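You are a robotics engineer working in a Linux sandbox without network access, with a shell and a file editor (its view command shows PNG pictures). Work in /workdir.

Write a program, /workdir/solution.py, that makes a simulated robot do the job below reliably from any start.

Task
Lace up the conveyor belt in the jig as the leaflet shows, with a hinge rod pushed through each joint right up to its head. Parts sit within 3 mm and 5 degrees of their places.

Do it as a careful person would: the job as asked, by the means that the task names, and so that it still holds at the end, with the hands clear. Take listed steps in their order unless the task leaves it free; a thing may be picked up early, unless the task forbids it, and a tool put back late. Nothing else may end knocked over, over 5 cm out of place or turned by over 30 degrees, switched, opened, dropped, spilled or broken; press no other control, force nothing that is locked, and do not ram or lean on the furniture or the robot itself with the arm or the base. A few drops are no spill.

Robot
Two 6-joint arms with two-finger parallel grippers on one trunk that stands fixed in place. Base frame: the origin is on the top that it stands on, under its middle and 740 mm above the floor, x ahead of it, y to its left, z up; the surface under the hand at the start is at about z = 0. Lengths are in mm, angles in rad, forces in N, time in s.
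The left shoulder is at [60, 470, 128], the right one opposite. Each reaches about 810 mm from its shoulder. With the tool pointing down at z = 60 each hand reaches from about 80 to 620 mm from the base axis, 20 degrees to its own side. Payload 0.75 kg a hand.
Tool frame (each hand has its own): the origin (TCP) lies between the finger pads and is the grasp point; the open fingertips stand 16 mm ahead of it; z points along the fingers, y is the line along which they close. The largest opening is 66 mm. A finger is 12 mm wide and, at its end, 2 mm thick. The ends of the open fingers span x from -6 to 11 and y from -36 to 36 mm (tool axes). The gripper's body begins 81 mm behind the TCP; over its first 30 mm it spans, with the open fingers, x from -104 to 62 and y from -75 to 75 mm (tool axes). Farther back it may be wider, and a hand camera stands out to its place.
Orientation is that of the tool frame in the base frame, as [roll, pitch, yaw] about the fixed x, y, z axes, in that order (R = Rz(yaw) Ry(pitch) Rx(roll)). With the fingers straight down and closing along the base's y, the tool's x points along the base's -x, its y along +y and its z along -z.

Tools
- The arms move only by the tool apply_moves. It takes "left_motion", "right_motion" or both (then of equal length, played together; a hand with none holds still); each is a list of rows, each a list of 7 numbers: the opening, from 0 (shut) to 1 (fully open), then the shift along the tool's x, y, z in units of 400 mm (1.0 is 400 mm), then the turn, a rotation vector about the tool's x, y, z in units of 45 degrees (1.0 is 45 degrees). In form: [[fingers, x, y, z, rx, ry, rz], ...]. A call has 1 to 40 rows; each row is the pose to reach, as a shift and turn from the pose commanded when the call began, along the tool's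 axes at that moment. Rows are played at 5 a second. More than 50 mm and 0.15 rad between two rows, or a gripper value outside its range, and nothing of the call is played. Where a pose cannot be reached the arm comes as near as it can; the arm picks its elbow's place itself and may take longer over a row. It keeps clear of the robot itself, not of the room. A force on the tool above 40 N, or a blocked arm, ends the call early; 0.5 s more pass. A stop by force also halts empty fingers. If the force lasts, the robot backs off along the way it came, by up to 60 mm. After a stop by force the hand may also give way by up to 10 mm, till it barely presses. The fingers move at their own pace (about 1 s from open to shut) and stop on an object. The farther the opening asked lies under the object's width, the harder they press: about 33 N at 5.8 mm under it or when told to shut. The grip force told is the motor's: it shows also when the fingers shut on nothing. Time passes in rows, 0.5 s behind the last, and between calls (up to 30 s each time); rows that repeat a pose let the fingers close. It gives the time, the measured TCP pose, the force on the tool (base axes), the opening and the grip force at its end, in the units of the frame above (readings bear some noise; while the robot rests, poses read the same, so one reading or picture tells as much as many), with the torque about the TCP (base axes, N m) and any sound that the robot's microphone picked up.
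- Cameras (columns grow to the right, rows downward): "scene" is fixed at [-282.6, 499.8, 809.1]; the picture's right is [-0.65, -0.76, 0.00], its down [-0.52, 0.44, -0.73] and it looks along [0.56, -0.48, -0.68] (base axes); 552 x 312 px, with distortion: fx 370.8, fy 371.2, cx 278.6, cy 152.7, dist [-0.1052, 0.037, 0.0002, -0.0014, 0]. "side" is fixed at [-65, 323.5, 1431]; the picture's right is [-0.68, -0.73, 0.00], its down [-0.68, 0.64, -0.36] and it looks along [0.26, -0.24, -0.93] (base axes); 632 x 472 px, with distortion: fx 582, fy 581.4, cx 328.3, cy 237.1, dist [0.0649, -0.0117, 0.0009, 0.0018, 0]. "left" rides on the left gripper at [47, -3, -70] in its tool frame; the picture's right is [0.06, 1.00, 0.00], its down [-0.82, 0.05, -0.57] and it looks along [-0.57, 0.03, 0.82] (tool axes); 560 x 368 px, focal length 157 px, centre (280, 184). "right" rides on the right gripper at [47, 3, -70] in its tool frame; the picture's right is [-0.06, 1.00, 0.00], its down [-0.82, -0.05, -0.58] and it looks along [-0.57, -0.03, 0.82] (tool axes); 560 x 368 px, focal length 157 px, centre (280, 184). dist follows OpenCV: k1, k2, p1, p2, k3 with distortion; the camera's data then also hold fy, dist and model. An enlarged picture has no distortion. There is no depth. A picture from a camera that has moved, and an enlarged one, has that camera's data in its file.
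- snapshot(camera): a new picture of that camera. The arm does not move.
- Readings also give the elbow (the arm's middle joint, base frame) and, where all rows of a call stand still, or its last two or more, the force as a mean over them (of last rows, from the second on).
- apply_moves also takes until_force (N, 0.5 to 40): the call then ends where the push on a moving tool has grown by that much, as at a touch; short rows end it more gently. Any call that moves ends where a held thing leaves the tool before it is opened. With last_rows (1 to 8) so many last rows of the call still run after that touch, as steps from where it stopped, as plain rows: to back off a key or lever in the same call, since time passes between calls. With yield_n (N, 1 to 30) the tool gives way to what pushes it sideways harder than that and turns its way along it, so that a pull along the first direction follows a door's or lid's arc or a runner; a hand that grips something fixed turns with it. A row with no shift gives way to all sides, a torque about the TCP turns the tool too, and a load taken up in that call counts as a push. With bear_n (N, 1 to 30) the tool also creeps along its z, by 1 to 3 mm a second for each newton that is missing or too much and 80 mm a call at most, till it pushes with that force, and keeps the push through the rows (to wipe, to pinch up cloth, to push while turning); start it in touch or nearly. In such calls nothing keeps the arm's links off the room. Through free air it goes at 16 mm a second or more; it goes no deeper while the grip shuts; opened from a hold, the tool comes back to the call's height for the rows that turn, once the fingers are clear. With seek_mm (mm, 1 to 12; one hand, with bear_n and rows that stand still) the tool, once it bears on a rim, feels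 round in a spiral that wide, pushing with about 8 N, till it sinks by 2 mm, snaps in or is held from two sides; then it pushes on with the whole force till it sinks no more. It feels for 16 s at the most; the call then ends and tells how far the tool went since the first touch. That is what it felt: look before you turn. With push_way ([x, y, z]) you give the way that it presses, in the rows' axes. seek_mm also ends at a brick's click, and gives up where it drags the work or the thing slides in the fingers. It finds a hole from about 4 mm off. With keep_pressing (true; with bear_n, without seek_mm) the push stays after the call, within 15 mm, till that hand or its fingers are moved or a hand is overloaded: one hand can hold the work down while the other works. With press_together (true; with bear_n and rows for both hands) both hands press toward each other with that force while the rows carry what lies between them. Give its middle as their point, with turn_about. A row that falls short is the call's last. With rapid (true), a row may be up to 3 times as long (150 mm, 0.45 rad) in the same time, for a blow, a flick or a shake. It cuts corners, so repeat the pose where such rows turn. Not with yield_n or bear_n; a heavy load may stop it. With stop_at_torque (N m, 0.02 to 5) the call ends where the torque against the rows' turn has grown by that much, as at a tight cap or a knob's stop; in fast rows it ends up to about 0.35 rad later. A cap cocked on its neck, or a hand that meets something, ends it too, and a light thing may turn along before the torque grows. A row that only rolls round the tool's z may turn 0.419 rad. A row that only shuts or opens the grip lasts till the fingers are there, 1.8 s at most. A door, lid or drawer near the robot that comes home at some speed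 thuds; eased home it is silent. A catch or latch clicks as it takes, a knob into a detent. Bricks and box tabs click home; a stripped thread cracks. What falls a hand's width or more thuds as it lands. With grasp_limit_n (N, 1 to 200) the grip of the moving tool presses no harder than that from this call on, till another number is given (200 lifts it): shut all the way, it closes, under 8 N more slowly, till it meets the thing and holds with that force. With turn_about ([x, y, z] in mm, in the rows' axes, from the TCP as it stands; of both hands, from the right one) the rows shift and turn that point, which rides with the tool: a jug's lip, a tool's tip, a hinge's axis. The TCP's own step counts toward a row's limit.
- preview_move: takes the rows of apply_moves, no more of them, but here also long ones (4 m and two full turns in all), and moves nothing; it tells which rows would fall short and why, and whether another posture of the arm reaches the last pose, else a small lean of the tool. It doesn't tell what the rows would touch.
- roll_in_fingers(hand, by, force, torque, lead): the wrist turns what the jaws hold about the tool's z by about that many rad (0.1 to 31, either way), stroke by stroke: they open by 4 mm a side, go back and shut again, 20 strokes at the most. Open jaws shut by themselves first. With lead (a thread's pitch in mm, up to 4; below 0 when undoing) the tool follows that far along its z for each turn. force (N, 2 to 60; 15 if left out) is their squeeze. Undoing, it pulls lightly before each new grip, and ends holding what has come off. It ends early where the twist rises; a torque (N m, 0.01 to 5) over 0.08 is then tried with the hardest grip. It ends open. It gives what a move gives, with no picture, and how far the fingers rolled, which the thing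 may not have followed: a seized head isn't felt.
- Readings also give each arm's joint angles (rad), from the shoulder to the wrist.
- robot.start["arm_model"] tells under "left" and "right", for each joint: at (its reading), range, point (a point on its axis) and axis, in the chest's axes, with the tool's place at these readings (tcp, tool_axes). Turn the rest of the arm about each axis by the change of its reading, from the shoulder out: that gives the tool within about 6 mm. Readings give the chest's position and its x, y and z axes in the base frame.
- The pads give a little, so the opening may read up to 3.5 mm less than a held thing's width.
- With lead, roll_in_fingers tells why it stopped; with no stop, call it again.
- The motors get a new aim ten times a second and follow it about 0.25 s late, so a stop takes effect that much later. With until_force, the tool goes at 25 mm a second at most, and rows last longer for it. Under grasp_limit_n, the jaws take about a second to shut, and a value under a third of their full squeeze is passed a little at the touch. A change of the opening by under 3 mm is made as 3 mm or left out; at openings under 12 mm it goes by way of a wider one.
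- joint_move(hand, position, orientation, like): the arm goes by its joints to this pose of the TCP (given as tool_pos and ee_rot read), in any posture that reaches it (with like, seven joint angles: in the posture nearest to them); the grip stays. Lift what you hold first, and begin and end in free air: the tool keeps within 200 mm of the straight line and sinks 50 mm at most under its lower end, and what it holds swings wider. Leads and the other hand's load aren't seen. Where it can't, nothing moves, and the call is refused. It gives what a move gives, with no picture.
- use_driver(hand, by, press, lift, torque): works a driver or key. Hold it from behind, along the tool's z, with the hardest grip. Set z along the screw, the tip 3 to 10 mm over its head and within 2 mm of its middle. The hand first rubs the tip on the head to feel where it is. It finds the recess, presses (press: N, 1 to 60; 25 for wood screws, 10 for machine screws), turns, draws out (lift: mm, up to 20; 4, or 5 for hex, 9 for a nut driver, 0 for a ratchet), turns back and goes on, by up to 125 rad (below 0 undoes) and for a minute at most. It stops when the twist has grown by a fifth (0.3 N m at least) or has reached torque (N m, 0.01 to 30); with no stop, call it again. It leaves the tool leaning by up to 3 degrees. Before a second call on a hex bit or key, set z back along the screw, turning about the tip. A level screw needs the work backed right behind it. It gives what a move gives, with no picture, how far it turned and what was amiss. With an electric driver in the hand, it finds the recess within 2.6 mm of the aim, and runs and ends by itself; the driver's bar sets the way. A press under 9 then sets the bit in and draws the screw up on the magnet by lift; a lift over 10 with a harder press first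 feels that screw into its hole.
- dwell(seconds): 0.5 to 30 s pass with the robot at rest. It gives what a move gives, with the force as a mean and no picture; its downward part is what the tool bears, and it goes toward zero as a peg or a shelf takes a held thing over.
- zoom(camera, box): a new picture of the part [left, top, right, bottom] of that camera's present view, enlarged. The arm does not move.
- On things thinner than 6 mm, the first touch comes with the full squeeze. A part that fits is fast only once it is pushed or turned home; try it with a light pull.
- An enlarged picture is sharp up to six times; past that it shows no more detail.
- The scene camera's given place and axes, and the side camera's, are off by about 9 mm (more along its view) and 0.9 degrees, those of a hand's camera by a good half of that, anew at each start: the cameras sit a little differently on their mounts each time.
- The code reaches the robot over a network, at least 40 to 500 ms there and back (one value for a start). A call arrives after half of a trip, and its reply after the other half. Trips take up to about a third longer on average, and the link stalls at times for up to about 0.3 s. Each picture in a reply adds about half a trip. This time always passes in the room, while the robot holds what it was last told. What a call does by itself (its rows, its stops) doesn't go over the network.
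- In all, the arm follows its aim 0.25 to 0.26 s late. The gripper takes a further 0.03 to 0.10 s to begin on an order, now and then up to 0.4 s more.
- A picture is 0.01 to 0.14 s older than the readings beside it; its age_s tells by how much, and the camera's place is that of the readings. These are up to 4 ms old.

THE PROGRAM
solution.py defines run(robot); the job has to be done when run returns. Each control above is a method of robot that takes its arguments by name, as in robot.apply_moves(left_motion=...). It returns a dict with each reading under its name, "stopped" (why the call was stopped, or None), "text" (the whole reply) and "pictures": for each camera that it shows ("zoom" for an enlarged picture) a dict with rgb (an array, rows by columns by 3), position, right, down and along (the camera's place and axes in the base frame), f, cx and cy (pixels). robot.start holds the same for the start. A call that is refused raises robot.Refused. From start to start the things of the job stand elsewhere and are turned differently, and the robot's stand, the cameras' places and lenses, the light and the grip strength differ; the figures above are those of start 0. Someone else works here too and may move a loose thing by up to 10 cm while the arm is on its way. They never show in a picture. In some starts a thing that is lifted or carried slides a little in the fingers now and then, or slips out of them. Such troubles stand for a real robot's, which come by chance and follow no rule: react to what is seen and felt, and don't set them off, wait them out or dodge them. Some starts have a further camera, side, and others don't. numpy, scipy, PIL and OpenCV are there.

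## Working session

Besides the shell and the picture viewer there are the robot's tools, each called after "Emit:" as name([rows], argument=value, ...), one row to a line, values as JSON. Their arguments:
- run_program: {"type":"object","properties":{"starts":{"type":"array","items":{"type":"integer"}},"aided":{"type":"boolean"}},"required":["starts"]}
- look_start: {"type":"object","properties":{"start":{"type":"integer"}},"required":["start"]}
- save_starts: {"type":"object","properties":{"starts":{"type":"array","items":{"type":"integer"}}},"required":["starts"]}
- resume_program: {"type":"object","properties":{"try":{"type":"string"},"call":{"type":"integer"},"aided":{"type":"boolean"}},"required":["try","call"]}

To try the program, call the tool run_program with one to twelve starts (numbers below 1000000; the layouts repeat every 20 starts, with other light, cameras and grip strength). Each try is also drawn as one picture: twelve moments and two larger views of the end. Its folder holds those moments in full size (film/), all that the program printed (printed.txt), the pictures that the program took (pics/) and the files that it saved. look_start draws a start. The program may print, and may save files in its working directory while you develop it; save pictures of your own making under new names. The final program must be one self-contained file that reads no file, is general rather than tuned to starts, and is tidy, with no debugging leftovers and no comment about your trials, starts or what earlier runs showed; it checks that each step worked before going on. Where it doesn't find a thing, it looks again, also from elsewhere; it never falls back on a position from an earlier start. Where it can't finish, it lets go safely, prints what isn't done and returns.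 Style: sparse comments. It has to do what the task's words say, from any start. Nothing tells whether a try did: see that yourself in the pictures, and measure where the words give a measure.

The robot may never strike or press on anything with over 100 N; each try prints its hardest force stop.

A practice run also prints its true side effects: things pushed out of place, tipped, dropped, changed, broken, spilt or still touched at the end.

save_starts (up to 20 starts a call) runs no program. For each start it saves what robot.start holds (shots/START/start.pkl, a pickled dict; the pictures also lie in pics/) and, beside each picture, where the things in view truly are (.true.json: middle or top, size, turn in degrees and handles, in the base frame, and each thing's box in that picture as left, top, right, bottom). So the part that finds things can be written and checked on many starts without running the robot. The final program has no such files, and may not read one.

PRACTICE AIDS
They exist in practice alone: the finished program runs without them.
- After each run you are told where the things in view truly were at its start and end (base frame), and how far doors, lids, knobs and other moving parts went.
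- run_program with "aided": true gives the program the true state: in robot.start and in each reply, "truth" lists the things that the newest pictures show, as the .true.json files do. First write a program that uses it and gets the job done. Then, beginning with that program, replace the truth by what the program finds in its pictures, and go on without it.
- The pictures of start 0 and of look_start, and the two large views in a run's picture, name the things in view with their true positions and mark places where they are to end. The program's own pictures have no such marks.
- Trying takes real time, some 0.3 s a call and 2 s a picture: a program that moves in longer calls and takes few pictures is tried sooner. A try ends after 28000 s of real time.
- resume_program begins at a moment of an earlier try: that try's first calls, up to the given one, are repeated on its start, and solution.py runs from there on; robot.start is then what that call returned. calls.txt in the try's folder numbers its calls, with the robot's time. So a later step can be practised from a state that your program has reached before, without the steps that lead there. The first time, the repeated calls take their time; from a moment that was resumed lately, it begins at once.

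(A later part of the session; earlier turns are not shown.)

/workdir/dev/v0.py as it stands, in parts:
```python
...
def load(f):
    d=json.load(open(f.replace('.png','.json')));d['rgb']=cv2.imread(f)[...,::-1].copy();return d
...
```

View /workdir/pics/m1.png

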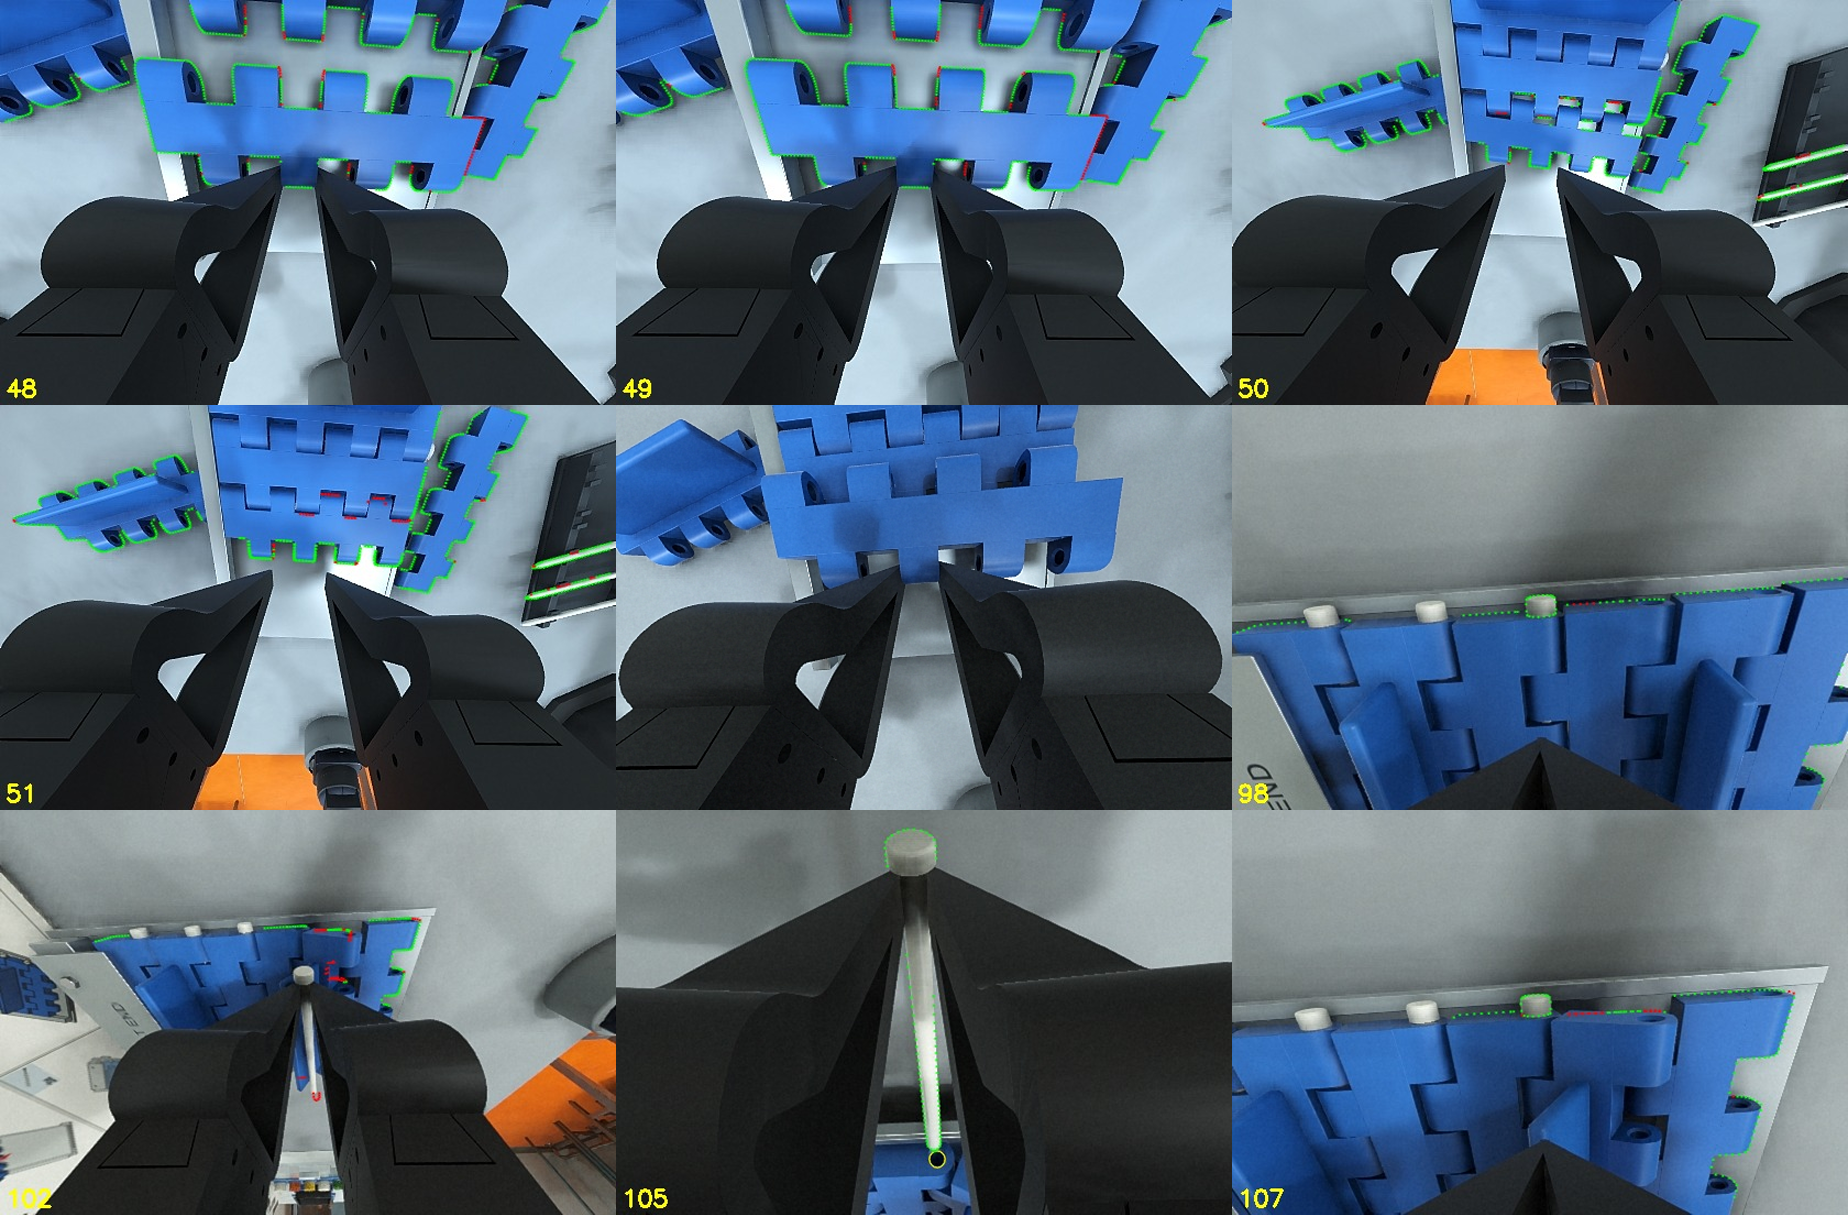

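```bash
cd /workdir && export OPENBLAS_NUM_THREADS=1 && python - <<'E'
import pickle
R,L=pickle.load(open('runs/016_start7/rec.pkl','rb'))
t=R[425][2]['text'];print(t); print(R[425][2].keys())
E
```

```text
time_s: 669.4
left_tool_pos: [298.0, 403.1, 278.0]
left_ee_rot: [3.107, -0.203, 1.616]
left_ft_force: [-0.6, -0.4, 0.1]
left_moment: [-0.01, 0.01, -0.01]
left_grip_width: 30.5
left_grasp_force: 0.1
left_joint angles: [0.433, -0.328, 0.0, 1.758, -0.201, 1.772, -1.133]
left_elbow: [23.2, 487.0, 431.2]
right_tool_pos: [184.0, -390.6, 75.0]
right_ee_rot: [3.128, 0.171, -1.887]
right_ft_force: [0.9, 0.3, 3.1]
right_moment: [-0.06, 0.09, -0.03]
right_grip_width: 34.0
right_grasp_force: 0.2
right_joint angles: [0.379, -0.702, 0.0, 2.698, 0.162, 1.052, -0.953]
right_elbow: [-78.0, -524.9, 396.0]
right hand out of reach, approached as far as the arm can: row 5 (row 5: the arm would meet the robot's body; short by 4.0 mm and 0.0 rad)
right joints allow a turn about the tool's z of: [1.222, 0.0]
chest position: [0.1, 0.1, 128.0]
chest axes: [[1.0, 0.0, 0.0], [0.0, 1.0, 0.0], [0.0, 0.0, 1.0]]
dict_keys(['stopped', 'text', 'time_s', 'left_tool_pos', 'left_ee_rot', 'left_ft_force', 'left_moment', 'left_grip_width', 'left_grasp_force', 'left_joint angles', 'left_elbow', 'right_tool_pos', 'right_ee_rot', 'right_ft_force', 'right_moment', 'right_grip_width', 'right_grasp_force', 'right_joint angles', 'right_elbow', 'right hand out of reach, approached as far as the arm can', "right joints allow a turn about the tool's z of", 'chest position', 'chest axes', 'pictures'])
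```

```bash
cd /workdir && ls && cat src/a_geom.py src/b_view.py
```

```text
build.py
dev
e1.py
e2.py
e3.py
e4.py
e5.py
lib0.py
mont.py
pics
runs
shots
solution.py
src
src_bak1
start0
"""Laces a modular conveyor belt in its jig, guided by the two hand cameras.

Lengths are in mm. A module's frame has x across it, y along its hinges and z up from its underside.
The jig's frame is that of the clamped belt end. A rod's frame has x from its head's back to its tip.
"""
from types import SimpleNamespace

import cv2
import numpy as np
from numpy.linalg import inv, norm, solve
from scipy import ndimage
from scipy.spatial.transform import Rotation

LEAFLET = [("module", 1), ("rod", 1), ("module", 2), ("rod", 2), ("module", 3), ("module", 4), ("module", 5),
           ("rod", 3), ("rod", 4), ("rod", 5)]
FLIGHT_SLOTS = (1, 4)

PITCH, HALF_LENGTH, THICK, KNUCKLE = 38.0, 75.5, 16.0, 18.0
PLATE_Z, RACK_Z = 28.0, 25.0
ROD_LENGTH, HEAD = 155.0, 5.0
FINGER_X, FINGER_Z, OPEN = 2.9, 16.0, 66.0
SIDES = {"left": 1, "right": -1}


# ---------------------------------------------------------------- geometry

def pose(p=(0, 0, 0), r=(0, 0, 0)):
    T = np.eye(4)
    T[:3, :3] = cv2.Rodrigues(np.array(r, float))[0]
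    T[:3, 3] = p
    return T


def step(x):
    return pose(x[:3], x[3:])


def twist(T):
    return np.r_[T[:3, 3], Rotation.from_matrix(T[:3, :3]).as_rotvec()]


def shift(x=0.0, y=0.0, z=0.0):
    T = np.eye(4)
    T[:3, 3] = x, y, z
    return T


def turn(axis, angle):
    i, j = (axis + 1) % 3, (axis + 2) % 3
    T = np.eye(4)
    T[i, i] = T[j, j] = np.cos(angle)
    T[j, i] = np.sin(angle)
    T[i, j] = -T[j, i]
    return T


def flat(x, y, z, yaw):
    return shift(x, y, z) @ turn(2, yaw)


def yaw_of(T):
    return np.arctan2(T[1, 0], T[0, 0])


def apply(T, points):
    return np.asarray(points, float) @ T[:3, :3].T + T[:3, 3]


def spread(*groups):
    """Covariance from standard deviations: three of position, three of rotation."""
    return np.diag(np.concatenate([np.broadcast_to(g, 3) for g in groups]) ** 2.0)


def fingers_at(x, y, z, heading, lean=0.0):
    """Tool pose with the fingertips' middle at x, y, z. The camera trails the heading; lean tips the wrist back."""
    return flat(x, y, z, heading) @ turn(1, np.pi - lean) @ shift(-FINGER_X, 0, -FINGER_Z)


def forward(q, side):
    return (shift(60, 470 * SIDES[side], 128) @ turn(2, q[0]) @ turn(1, q[1]) @ shift(59.55, 0, 300)
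            @ turn(1, q[2] - np.pi / 2) @ shift(300) @ turn(0, q[3]) @ turn(1, q[4]) @ turn(0, q[5])
            @ shift(199.7) @ turn(1, np.pi / 2))


def wrist_of(T, side):
    return T[:3, 3] - 199.7 * T[:3, 2] - [60, 470 * SIDES[side], 128]


def joints(T, side):
    w, upper, bend = wrist_of(T, side), np.hypot(59.55, 300), np.arctan2(59.55, 300)
    elbow = np.arccos(np.clip((w @ w - upper ** 2 - 300 ** 2) / (600 * upper), -1, 1))
    swing = np.arctan2(w[1], w[0])
    shoulder = np.arctan2(norm(w[:2]), w[2]) - np.arctan2(300 * np.sin(elbow), upper + 300 * np.cos(elbow)) - bend
    W = (turn(2, swing) @ turn(1, shoulder + elbow + bend - np.pi / 2)).T @ T @ turn(1, -np.pi / 2)
    return np.array([swing, shoulder, elbow + bend, np.arctan2(W[1, 0], -W[2, 0]),
                     np.arccos(np.clip(W[0, 0], -1, 1)), np.arctan2(W[0, 1], W[0, 2])])


# ---------------------------------------------------------------- shapes, as lists of convex parts

def box(xs, ys, zs):
    return np.array([[x, y, z] for x in xs for y in ys for z in zs], float)


def module_parts():
    arc = np.linspace(-np.pi / 2, np.pi / 2, 9)
    profile = np.vstack([np.c_[PITCH / 2 + 8 * np.cos(arc), 8 + 8 * np.sin(arc)], [[9, THICK], [9, 0]]])
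    knuckles = [np.array([[s * x, s * (66.5 - PITCH * k + e), z] for e in (-KNUCKLE / 2, KNUCKLE / 2) for x, z in profile])
                for s in (-1, 1) for k in range(4)]
    return [box((-10.5, 10.5), (-HALF_LENGTH, HALF_LENGTH), (0, THICK))] + knuckles


def barrel(*rings):
    around = np.linspace(0, 2 * np.pi, 16, endpoint=False)
    return np.array([[x, r * np.cos(a), r * np.sin(a)] for x, r in rings for a in around])


def finger_parts(width):
    blade = [[7.8, -.2, 16], [7.8, 2.1, 16], [-1.9, -.2, 16], [-1.9, 2.1, 16], [12.2, 11, -5], [14, 20, -22],
             [-24, 6, -45], [-24, 30, -45]]
    base = [[15, 14, -26], [15, 150, -26], [-24, 6, -45], [-30, 8, -85], [-30, 150, -85]]
    return [(np.array(part) + [0, width / 2, 0]) * [1, s, 1] for part in (blade, base) for s in (1, -1)]


FIN = np.vstack([box((-2.5, 2.5), (-57.5, 57.5), (15, 50)), box((-1, 1), (-57.5, 57.5), (52,))])
CLAMP = box((0, 52), (-72, 72), (15.5, 21))
FENCE = [box((x, x + 58), (76.5, 88.5), (-6, 15)) for x in range(-237, 50, 58)]
PLATE = [box((x, x + 58), (-82, 80), (-6, 1.5)) for x in range(-237, 50, 58)]
SHAPES = {"flat": module_parts(), "flight": module_parts() + [FIN], "end": module_parts()[:5],
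          "rod": [barrel((0, 4.3), (0.7, 5), (HEAD, 5)), barrel((HEAD, 3), (ROD_LENGTH - 7, 3), (ROD_LENGTH, 1))]}
HALF_TURN = turn(2, np.pi)
BORE = flat(-PITCH / 2, -HALF_LENGTH, THICK / 2, np.pi / 2)  # the mouth of a module's free hinge, with x along it


# ---------------------------------------------------------------- pictures

class View:
    """One hand picture. Poses named M are those of a thing in the camera's frame."""

    def __init__(self, picture, scale=1.0):
        rgb = picture["rgb"].astype(np.float32)
        self.size = rgb.shape[:2]
        self.f = np.array([picture["f"], picture.get("fy") or picture["f"]])
        self.centre = np.array([picture["cx"], picture["cy"]]) - 0.5
        self.scale = scale
        self.light = rgb.mean(2)
        red, blue = rgb[..., 0] + 10, rgb[..., 2] + 10
        hue = np.log(blue / red)
        grey = hue[(abs(hue - 0.05) < 0.3) & (self.light > 70)]
        cast = np.float32(np.median(grey) if grey.size > 500 else 0.08)
        self.blue, self.tint = hue - cast, blue - red * np.exp(cast)
        self.white = self.light * np.exp(-1.5 * np.clip(self.blue, -0.15, 0.5))
        self.hidden = self.blank()

    def blank(self):
        return np.zeros(self.size, np.uint8)

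    def pixels(self, points):
        return points[..., :2] / np.maximum(points[..., 2:], 2) * self.f + self.centre

    def paint(self, M, parts, mask=None):
        mask = self.blank() if mask is None else mask
        for part in parts:
            points = apply(M, part)
            if points[:, 2].max() > 5:
                corners = np.round(self.pixels(points) * 16).astype(np.int32)
                cv2.fillConvexPoly(mask, cv2.convexHull(corners), 1, shift=4)
        return mask

    def inside(self, uv, border=4):
        return np.all((uv > border) & (uv < np.array(self.size[::-1]) - 1 - border), axis=-1)

    def ground(self, M, middle, half, cell, z):
        """Pixels of a square grid on a level plane; M is the base frame in the camera's."""
        y, x = np.mgrid[-half:half + 1, -half:half + 1] * cell
        points = apply(M, np.dstack([x + middle[0], y + middle[1], np.full(x.shape, z)]))
        return np.where(points[..., 2:] > 5, self.pixels(points), -10)

    def rod_along(self, M):
        """The rod that lies along the x axis of M, near its origin, or None. Both ends have to show."""
        x, y = np.mgrid[-120:121, -9:9.1:0.5]
        for _ in range(3):
            where = self.pixels(apply(M, np.dstack([x, y, 0 * x])))
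            patch = np.log(ndimage.uniform_filter1d(sample(self.white, where), 3, axis=0) + 10)
            patch -= np.maximum(patch[:, :4].mean(1), patch[:, -4:].mean(1))[:, None]
            mass = np.maximum(patch - 0.03, 0)[60:-60] + 1e-6
            slope, offset = np.polyfit(x[60:-60, 0], (mass * y[0]).sum(1) / mass.sum(1), 1, w=mass.sum(1) ** 0.5)
            M = M @ flat(0, offset, 0, slope)
        ridge = np.clip(patch[:, 15:22].mean(1) / 0.1, 0, 1) - 0.5
        first = np.argmax(np.convolve(ridge, np.ones(int(ROD_LENGTH)), "valid"))
        last = first + int(ROD_LENGTH)
        shown = sample(1 - self.hidden.astype(np.float32), where, cv2.BORDER_CONSTANT)[:, 18] > 0.5
        if first < 8 or last > 232 or not (shown[first - 5:first + 12].all() and shown[last - 12:last + 5].all()):
            return None
        bulk = np.maximum(patch, 0).sum(1)
        heads = [bulk[i - 3:i + 4].max() / max(patch[j - 3:j + 4, 15:22].mean(), 0.05)
                 for i, j in ((first + 2, first + 10), (last - 2, last - 10))]
        if max(heads) < 1.2 * min(heads):
            return None
        return M @ (shift(first - 120.5) if heads[0] > heads[1] else shift(last - 120.5) @ HALF_TURN)

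    def outline(self, M, parts, blocked):
        """Points on the visible silhouette: in the thing's frame, with their outward normals in the picture."""
        points, normals, weights, gap = [np.zeros((0, 3))], [np.zeros((0, 2))], [np.zeros(0)], 3 * self.scale
        for part in parts:
            seen = apply(M, part)
            if seen[:, 2].min() < 5:
                continue
            uv = self.pixels(seen)
            a = cv2.convexHull(uv.astype(np.float32), returnPoints=False)[:, 0]
            b = np.roll(a, -1)
            length = norm(uv[b] - uv[a], axis=1) + 1e-9
            count = np.minimum(length / gap + 1, 120).astype(int)
            k = np.repeat(np.arange(len(a)), count)
            t = ((np.arange(len(k)) - (np.cumsum(count) - count)[k] + 0.5) / count[k])[:, None]
            points.append(part[a[k]] * (1 - t) + part[b[k]] * t)
            normals.append((uv[b] - uv[a])[k, ::-1] * [1, -1] / length[k, None])
            weights.append(np.minimum(length / count / gap, 1)[k])
        points, normals, weights = (np.concatenate(v) for v in (points, normals, weights))
        uv, along = self.pixels(apply(M, points)), normals[:, ::-1] * [1, -1]
        keep = self.inside(uv) & (weights > 0.1)
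        own = self.paint(M, parts) | blocked
        for mask, offset in ((blocked, -2 * normals), (own, 2 * normals), (own, 2.5 * normals + 1.5 * along),
                             (own, 2.5 * normals - 1.5 * along)):
            u, v = np.round(np.where(keep[:, None], uv + offset, 0)).astype(int).T
            keep &= mask[v, u] == 0
        return points[keep], normals[keep], weights[keep]

    def best_of(self, candidates, outline, colour, depth):
        """Which of many poses has the most contrast across the outline."""
        points, normals, weights = outline
        uv = self.pixels(points @ candidates[:, :3, :3].transpose(0, 2, 1) + candidates[:, None, :3, 3])
        image, full = (self.blue, 0.4) if colour == "blue" else (np.log(self.white + 10), 0.25)
        contrast = np.clip((sample(image, uv - depth * normals) - sample(image, uv + depth * normals)) / full, -1, 1)
        shown = sample(1 - self.hidden.astype(np.float32), uv + depth * normals, cv2.BORDER_CONSTANT)
        return np.argmax((contrast * shown) @ weights)

    def mouth(self, M):
        """Where a dark hole lies in the blue face through the origin of M, as y and z; or None."""
        y, z = np.mgrid[-72:73, -72:73] / 4
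        where = self.pixels(apply(M, np.dstack([0 * y, y, z])))
        shown = sample(1 - self.hidden.astype(np.float32), where, cv2.BORDER_CONSTANT)
        radius, shade = np.hypot(y, z)[42:-42, 42:-42], np.log(sample(self.light, where) + 10)

        def mean(image, low, high):
            kernel = ((radius >= low) & (radius < high)).astype(np.float32)
            total, count = (cv2.matchTemplate(v, kernel, cv2.TM_CCORR) for v in (image * shown, shown))
            return np.where(count > 0.5 * kernel.sum(), total / (count + 1e-6), np.nan)

        depth = np.nan_to_num(mean(shade, 3.8, 6.5) - mean(shade, 0, 3.5)) * (mean(sample(self.blue, where), 3.8, 7) > BLUE)
        i, j = np.unravel_index(depth.argmax(), depth.shape)
        say('mouth', f'{depth.max():.2f}', y[i + 30, 0], z[0, j + 30])  #D
        return (y[i + 30, 0], z[0, j + 30]) if depth.max() > 0.25 else None

    def edges(self, uv, normals, reach, colour):
        """How far along each normal the thing's edge lies; NaN where none is found."""
        t = np.arange(-reach - 3, reach + 3.01, 0.5)
        where = uv[:, None] + normals[:, None] * t[:, None]
        if colour == "blue":
            signal, blue = sample(self.tint, where), sample(self.blue, where)
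            valid = (blue[:, :-12] > BLUE) & (blue[:, 12:] < BLUE) | (blue[:, 3:-9] > BLUE) & (blue[:, 9:-3] < BLUE)
        elif colour == "white":
            signal = sample(self.white, where)
            valid = (signal[:, 3:-9] > 70) & (signal[:, 3:-9] > 1.06 * signal[:, 9:-3])
        else:
            signal = -sample(self.light, where)
            valid = (signal[:, :-12] > -90) & (signal[:, 12:] < 1.5 * signal[:, :-12])
        slope = -ndimage.gaussian_filter1d(signal, 1.4, axis=1, order=1)
        left, mid, right = slope[:, 5:-7], slope[:, 6:-6], slope[:, 7:-5]
        valid &= (mid >= left) & (mid >= right) & (mid > 1)
        best = np.argmax(valid * np.sqrt(abs(mid)) / (1 + (t[6:-6] / reach) ** 2), axis=1)
        left, mid, right, valid = (v[np.arange(len(uv)), best] for v in (left, mid, right, valid))
        fine = 0.25 * (right - left) / np.maximum(2 * mid - left - right, 1e-6)
        return np.where(valid, t[6 + best] + fine, np.nan)


BLUE = 0.42


def sample(image, where, border=cv2.BORDER_REPLICATE):
    where = where.astype(np.float32)
    return cv2.remap(image, where[..., 0], where[..., 1], cv2.INTER_LINEAR, borderMode=border)


class Fit:
    """Moves a pose M so that its outline meets the picture's edges, held back by a prior M0 with covariance S."""

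    def __init__(self, view, outline, colour, M0, S, start=None, reaches=(6, 4, 3, 2)):
        self.M, self.share, self.count = M0 if start is None else start, 0.0, 0.0
        prior = np.zeros((7, 7))
        prior[:6, :6], prior[6, 6] = inv(S), (0.8 if colour == "white" else 0.25) ** -2
        swell = 0.0
        for reach in reaches:
            points, normals, weights = outline(self.M)
            if weights.sum() < 8:
                self.share = 0.0
                return
            uv = view.pixels(apply(self.M, points))
            offsets = view.edges(uv, normals, np.ceil(reach * np.sqrt(view.scale)), colour)
            found = np.isfinite(offsets)
            targets = uv + normals * np.nan_to_num(offsets)[:, None]
            for tolerance in (reach / 3, reach / 4, reach / 5):
                seen = apply(self.M, points)
                error = ((targets - view.pixels(seen)) * normals).sum(1) - swell
                pull = normals * view.f / seen[:, 2:]
                pull = np.c_[pull, -(pull * seen[:, :2]).sum(1) / seen[:, 2]] @ self.M[:3, :3]
                J = np.c_[pull, np.cross(points, pull), np.ones(len(pull))]
                w = found * weights / (1 + (error / tolerance) ** 2 / view.scale) / (0.25 * view.scale)
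                A, g = J.T @ (J * w[:, None]), J.T @ (w * error)
                d = solve(A + prior, g + prior @ np.r_[twist(inv(self.M) @ M0), -swell])
                self.M, swell = self.M @ step(d[:6]), swell + d[6]
                g, error = g - A @ d, error - J @ d
        good = found & (abs(error) < 0.8 * np.sqrt(view.scale))
        shadow = (sample(view.light, uv[None] - 2 * normals)[0] < 35) & ~good & (colour == "blue")
        self.count = weights[good].sum()
        self.share = self.count / (weights.sum() - 0.7 * weights[shadow].sum())
        coupling = A[:6, 6] / (A[6, 6] + prior[6, 6])
        self.A = A[:6, :6] - np.outer(coupling, A[6, :6])
        self.g = g[:6] - coupling * (g[6] - prior[6, 6] * swell)
        change = twist(inv(M0) @ self.M)
        self.surprise = np.sqrt(change @ solve(S, change))
        self.points, self.good, self.swell = points, good, swell


def finger_edges(view, M, width):
    """The fingers' silhouette edges in the tool's frame, like View.outline."""
    points, normals = [], []
    for s in (1, -1):
        for a, b, count, sign in (([8.2, 3, 14], [11.9, 10.5, -4], 14, -1), ([5.4, -.14, 16], [0, -.14, 16], 6, 1),
                                  ([-2.8, .1, 13.6], [-22.9, 5.75, -42], 24, 1)):
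            line = (np.linspace(a, b, count) + [0, width / 2, 0]) * [1, s, 1]
            along = np.gradient(view.pixels(apply(M, line)), axis=0) * s * sign
            points.append(line)
            normals.append(along[:, ::-1] * [-1, 1] / norm(along, axis=1)[:, None])
    points, normals = np.vstack(points), np.vstack(normals)
    keep = view.inside(view.pixels(apply(M, points)))
    return points[keep], normals[keep], np.ones(keep.sum())


def camera_mount(view, side, width):
    """The camera's pose in the tool's frame, from where it sees the open fingers."""
    nominal = np.eye(4)
    nominal[:3, :3] = Rotation.from_euler("xyz", [-35.12, 0, 90 - 3.44 * SIDES[side]], degrees=True).as_matrix()
    nominal[:3, 3] = 47.15, -2.8 * SIDES[side], -70.05
    M0 = inv(nominal)
    points, normals, _ = finger_edges(view, M0, width)
    grid = np.mgrid[-13:13.1:1.3, -13:13.1:1.3, -20:20.1:2.5].reshape(3, -1).T
    uv = view.pixels(apply(M0, points) + grid[:, None])
    shade, across = np.log(view.light + 20), normals * 2 * view.scale
    contrast = np.minimum(sample(shade, uv + across) - sample(shade, uv - across), 0.5).sum(1)
    start = shift(*grid[contrast.argmax()]) @ M0
    fit = Fit(view, lambda M: finger_edges(view, M, width), "dark", start, spread(5, 0.008), reaches=(5, 4, 3, 2))
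    return inv(fit.M), fit.share
```

```bash
cd /workdir && cat src/c_map.py
```

```text
# ---------------------------------------------------------------- the map

LYING = spread((40, 40, 0.3), (0.003, 0.003, 0.2))
JOINT_OFFSET = np.array([.025, .04, .04, .06, .06, .05])
JOINT_DRIFT = np.array([.005, .009, .009, .010, .010, .010])


class Thing:
    def __init__(self, kind, block):
        self.kind, self.block, self.base = kind, block, np.eye(4)
        self.slot, self.fin, self.seen, self.pinned = None, 0.0, None, False

    @property
    def parts(self):
        return SHAPES[self.kind]

    @property
    def colour(self):
        return "white" if self.kind == "rod" else "blue"


class Map:
    """A Kalman filter over the things' poses and the errors of the arms' joint readings."""

    def __init__(self):
        self.x, self.P = np.zeros(0), np.zeros((0, 0))
        self.things, self.jig = [], None

    def block(self, variances):
        n = len(self.x)
        self.x, self.P = np.r_[self.x, np.zeros(len(variances))], np.pad(self.P, (0, len(variances)))
        self.P[n:, n:] = np.diag(variances)
        return np.arange(n, len(self.x))

    def put(self, thing, T, S):
        b = thing.block
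        thing.base, self.x[b], self.P[b], self.P[:, b] = T, 0, 0, 0
        self.P[np.ix_(b, b)] = S

    def loosen(self, thing, S):
        self.P[np.ix_(thing.block, thing.block)] += S

    def drift(self, block, travel):
        keep = np.exp(-0.02 - travel / 1.5)
        self.x[block] *= keep
        self.P[block] *= keep
        self.P[:, block] *= keep
        self.P[block, block] += JOINT_DRIFT ** 2 * (1 - keep ** 2)

    def pose(self, thing):
        return thing.base @ step(self.x[thing.block])

    def camera(self, view):
        return view.arm.tool(view.q) @ view.arm.mount

    def relative(self, view, thing):
        return inv(self.camera(view)) @ self.pose(thing)

    def linearise(self, view, thing):
        M, H = self.relative(view, thing), np.zeros((6, len(self.x)))
        back = inv(M)
        for i in np.r_[view.arm.offset, thing.block]:
            self.x[i] += 1e-5
            H[:, i] = twist(back @ self.relative(view, thing)) / 1e-5
            self.x[i] -= 1e-5
        H[:, view.arm.wander] = H[:, view.arm.offset]
        return M, H

    def blocked(self, view, thing, T):
        """What may hide the outline of a thing at T, or has its colour."""
        mask, eye = view.hidden.copy(), inv(self.camera(view))
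        for other in self.things:
            if other is not thing and other.kind != "rod":
                view.paint(eye @ self.pose(other), other.parts, mask)
            if other.pinned:
                view.paint(eye @ self.pose(other) @ BORE, [barrel((-HEAD - 1, 5.5), (0, 5.5))], mask)
        if thing.kind == "end":
            view.paint(eye @ T, [CLAMP] + FENCE, mask)
        elif self.jig:
            view.paint(eye @ self.pose(self.jig), [CLAMP] + FENCE + PLATE * bool(T[2, 3] < PLATE_Z - 3), mask)
        return cv2.dilate(mask, np.ones((3, 3)))

    def measure(self, view, thing, start=None):
        M, H = self.linearise(view, thing)
        view.floor = spread(0.1 + 0.001 * norm(M[:3, 3]), 0.003)
        S = H @ self.P @ H.T + view.floor
        blocked = self.blocked(view, thing, self.pose(thing))
        reach = np.clip(2.5 * np.sqrt(np.trace(S[:3, :3])) * view.f[0] / norm(M[:3, 3]) / np.sqrt(view.scale), 5, 10)
        reaches = (5, 4, 3, 2) if start is not None else (reach, reach, 4, 3, 2)
        return Fit(view, lambda M: view.outline(M, thing.parts, blocked), thing.colour, M, S, start, reaches)

    def fuse(self, view, thing, fit):
        soften = inv(np.eye(6) + fit.A @ view.floor)
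        A, g, x0 = soften @ fit.A, soften @ fit.g, self.x.copy()
        for _ in range(3):
            M, H = self.linearise(view, thing)
            gain = self.P @ H.T @ inv(np.eye(6) + A @ H @ self.P @ H.T)
            self.x = x0 + gain @ (g - A @ (twist(inv(fit.M) @ M) + H @ (x0 - self.x)))
        self.P -= gain @ A @ H @ self.P
        self.P = (self.P + self.P.T) / 2
        thing.seen = view
        if thing.kind in ("flat", "flight") and thing.slot is None:
            self.tell_kind(view, thing, fit.M)

    def sight_bore(self, view, module):
        """Takes the mouth of a module's bore as a measurement across the line of sight."""
        M = self.relative(view, module)
        found = view.mouth(M @ BORE)
        if found is None:
            return False
        M = M @ BORE @ shift(0, *found) @ inv(BORE)
        across = np.linalg.svd([inv(M)[:3, 3] - BORE[:3, 3]])[2][1:]
        J = np.c_[across, np.cross(BORE[:3, 3], across)] / 0.3
        view.floor = spread(0.1, 0.001)
        self.fuse(view, module, SimpleNamespace(M=M, A=J.T @ J, g=np.zeros(6)))
        MARKS.append(view.pixels(apply(M @ BORE, barrel((0, 3.6)))))  #D
        return True

    def protrusion(self, view, module):
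        """How far the head of the rod in a module's bore stands off; None if no head shows there."""
        M, head = self.relative(view, module) @ BORE @ shift(-HEAD), SHAPES["rod"][:1]
        gaps = np.arange(-3, 60, 0.5)
        candidates = np.array([M @ shift(-gap) for gap in gaps])
        start = candidates[view.best_of(candidates, view.outline(M @ shift(-15), head, view.blank()), "white", 3)]
        fit = Fit(view, lambda M: view.outline(M, head, view.hidden), "white", start, spread((2, 1, 0.3), 0.01))
        FITS.append((view, fit)); say('head', f'{fit.share:.2f} n {fit.count:.0f}', twist(inv(M) @ fit.M)[:3])  #D
        return -(inv(M) @ fit.M)[0, 3] if fit.share > 0.5 else None

    def tell_kind(self, view, thing, M):
        body = cv2.dilate(view.paint(M, SHAPES["flat"]), np.ones((4, 4))) | self.blocked(view, thing, self.pose(thing))
        fin = (view.paint(M, [FIN]) > 0) & (body == 0)
        thing.fin += np.clip(np.sum(np.where(view.blue[fin] > BLUE, 1, -1)) / view.scale ** 2, -100, 100)
        if abs(thing.fin) > 10:
            thing.kind = "flight" if thing.fin > 0 else "flat"

    def exposed(self, view, thing, M=None):
        """The share of a thing's points that lie in the picture and not behind the fingers."""
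        points = apply(self.relative(view, thing) if M is None else M, np.vstack(thing.parts))
        uv = view.pixels(points)
        u, v = uv[view.inside(uv) & (points[:, 2] > 5)].astype(int).T
        return np.sum(view.hidden[v, u] == 0) / len(points)

    def track(self, view, thing):
        if self.exposed(view, thing) < 0.25 or norm(self.relative(view, thing)[:3, 3]) > 520:
            return False
        fit = self.measure(view, thing)
        if fit.share and not (fit.share > 0.75 and fit.surprise < 5):
            start = self.match(view, thing, self.pose(thing), 22, np.radians([-6, -3, 0, 3, 6]))[1]
            fit = self.measure(view, thing, inv(self.camera(view)) @ start)
        if fit.share > 0.62 and fit.count > 10 and fit.surprise < 6:
            self.fuse(view, thing, fit)
        return thing.seen is view

    def match(self, view, thing, T, radius, turns):
        """Template search over places near T, in the picture as laid flat on the plane of the thing."""
        C, cell = self.camera(view), 1.0 if thing.kind == "rod" else 2.5
        middle = apply(T, np.vstack(thing.parts).min(0) / 2 + np.vstack(thing.parts).max(0) / 2)
        half, margin, z = int(95 / cell), int(radius / cell), T[2, 3] + (0 if thing.kind == "rod" else 8)
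        where = view.ground(inv(C), middle, half + margin, cell, z)
        if thing.kind == "rod":
            evidence = 2 * ridges(sample(view.white, where), cell) - 1
        else:
            evidence = np.clip((sample(view.blue, where) - BLUE) * 6, -1, 1)
        taken = view.hidden if thing.kind == "end" else self.blocked(view, thing, T)
        evidence *= sample(1 - taken.astype(np.float32), where, cv2.BORDER_CONSTANT)
        best = (-1.0, T)
        for angle in turns:
            turned = shift(*middle) @ turn(2, angle) @ shift(*-middle) @ T
            shape = np.zeros((2 * half + 1, 2 * half + 1), np.float32)
            for part, value in [(p, 1) for p in thing.parts] + [(CLAMP, 0)] * (thing.kind == "end"):
                rays = apply(turned, part) - C[:3, 3]
                cast = C[:2, 3] + rays[:, :2] * (z - C[2, 3]) / np.minimum(rays[:, 2:], -1)
                corners = np.round(((cast - middle[:2]) / cell + half) * 16).astype(np.int32)
                cv2.fillConvexPoly(shape, cv2.convexHull(corners), value, shift=4)
            template = (1.5 * shape - 0.5 * cv2.dilate(shape, np.ones((7, 7)))) / max(shape.sum(), 1) ** 0.5
            _, score, _, (i, j) = cv2.minMaxLoc(cv2.matchTemplate(evidence, template, cv2.TM_CCORR))
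            if score > best[0]:
                best = (score, shift((i - margin) * cell, (j - margin) * cell) @ turned)
        return best

    def adopt(self, view, kind, T, S=LYING):
        """Takes a thing at T into the map if the picture bears it out."""
        thing = Thing(kind, self.block(np.zeros(6)))
        self.put(thing, T, S)
        fit = self.measure(view, thing, self.relative(view, thing))
        if fit.share < 0.75 or fit.count < (12 if kind == "end" else 20) or fit.surprise > 5 or self.exposed(view, thing, fit.M) < 0.6:
            self.x, self.P = self.x[:-6], self.P[:-6, :-6]
            return None
        self.fuse(view, thing, fit)
        middle = [ROD_LENGTH / 2 * (kind == "rod"), 0, 0]
        self.things = [t for t in self.things if t.slot is not None or t.colour != thing.colour or t.seen is view
                       or norm(apply(self.pose(t), middle) - apply(self.pose(thing), middle)) > 40 - 22 * (kind == "rod")]
        self.things.append(thing)
        if kind == "end":
            self.jig, thing.slot = thing, 0
        return thing

    def floor_at(self, p):
        x, y, _ = apply(inv(self.pose(self.jig)), p) if self.jig else (np.inf, 0, 0)
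        return PLATE_Z if -237 < x < 55 and -82 < y < 88 else 0.0

    def discover_modules(self, view):
        tried = view.blank()
        for _ in range(10):
            C, known = self.camera(view), view.hidden | tried
            for thing in self.things:
                if thing.kind != "rod" and (thing.seen is view or thing.slot is not None):
                    view.paint(self.relative(view, thing), thing.parts, known)
            fresh = (view.blue > BLUE) & (cv2.dilate(known, np.ones((7, 7))) == 0)
            count, labels, stats, centres = cv2.connectedComponentsWithStats(fresh.astype(np.uint8))
            blobs = []
            for k in range(1, count):
                ray = C[:3, :3] @ np.r_[(centres[k] - view.centre) / view.f, 1]
                depth = (10 - C[2, 3]) / min(ray[2], -1e-3)
                p = C[:3, 3] + depth * ray
                area = stats[k, cv2.CC_STAT_AREA] * (depth / view.f[0]) ** 2
                if area > 1000 and -ray[2] > 0.6 * norm(ray) and -100 < p[0] < 720 and abs(p[1]) < 600:
                    blobs.append((depth * norm(ray), k, p, area))
            if not blobs:
                return
            _, k, p, area = min(blobs)
            z, options = self.floor_at(p), []
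            for kind in ("flat", "flight") + ("end",) * (self.jig is None):
                turns = np.radians(np.arange(-40, 41, 5) if kind == "end" else np.arange(0, 180, 7.5))
                T = flat(p[0], p[1], PLATE_Z if kind == "end" else z, 0)
                options.append((*self.match(view, Thing(kind, None), T, 50 if area < 12000 else 110, turns), kind))
            options.sort(key=lambda o: -o[0])
            if not any(self.adopt(view, kind, T) for _, T, kind in options[:2]):
                tried[labels == k] = 1

    def discover_rods(self, view, z):
        C, half, cell = self.camera(view), 170, 1.5
        middle = C[:3, 3] + 0.25 * (C[2, 3] - z) * C[:3, 2]
        where = view.ground(inv(C), middle, half, cell, z)
        known = view.hidden.copy()
        for thing in self.things:
            if thing.kind == "rod" and thing.seen is view:
                view.paint(self.relative(view, thing), thing.parts, known)
        free = sample(1 - cv2.dilate(known, np.ones((5, 5))).astype(np.float32), where, cv2.BORDER_CONSTANT)
        evidence = ridges(sample(view.white, where), cell) * free
        score, angles = np.zeros_like(evidence), np.zeros_like(evidence)
        for angle in np.arange(0, 180, 2.0):
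            warp = cv2.getRotationMatrix2D((half, half), angle, 1)
            level = cv2.warpAffine(evidence, warp, evidence.shape)
            line, longer = (cv2.blur(level, (n, 3), borderType=cv2.BORDER_CONSTANT) for n in (101, 131))
            line -= 0.6 * (131 * longer - 101 * line) / 30 + (np.roll(line, 6, 0) + np.roll(line, -6, 0)) / 2
            line = cv2.warpAffine(line, warp, evidence.shape, flags=cv2.INTER_LINEAR | cv2.WARP_INVERSE_MAP)
            angles[line > score], score = angle, np.maximum(score, line)
        found = []
        while score.max() > 0.45 and len(found) < 8:
            at = np.array(cv2.minMaxLoc(score)[3])
            angle = np.radians(angles[at[1], at[0]])
            found.append(view.rod_along(inv(C) @ flat(*middle[:2] + (at - half) * cell, z, angle)))
            ends = at + np.outer([80, -80], [np.cos(angle), np.sin(angle)])
            cv2.line(score, *map(tuple, ends.astype(int).tolist()), 0, 14)
        for M in found:
            if M is not None:
                self.adopt(view, "rod", self.laid(view, M, z), ROD_LYING)

    def laid(self, view, M, z):
        """The level pose at height z of a rod that is seen at M."""
        C = self.camera(view)
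        rays = apply(C @ M, [[0, 0, 0], [ROD_LENGTH, 0, 0]]) - C[:3, 3]
        head, tip = C[:3, 3] + rays * (z - C[2, 3]) / rays[:, 2:]
        return flat(*(head + tip) / 2, np.arctan2(*(tip - head)[1::-1])) @ shift(-ROD_LENGTH / 2)


ROD_LYING = spread((30, 30, 0.3), (0.001, 0.004, 0.1))


def ridges(white, cell):
    brush = cv2.getStructuringElement(cv2.MORPH_ELLIPSE, (int(7.5 / cell) * 2 + 1,) * 2)
    return np.clip(cv2.morphologyEx(np.log(cv2.blur(white, (3, 3)) + 10), cv2.MORPH_TOPHAT, brush) / 0.15, 0, 1)
```

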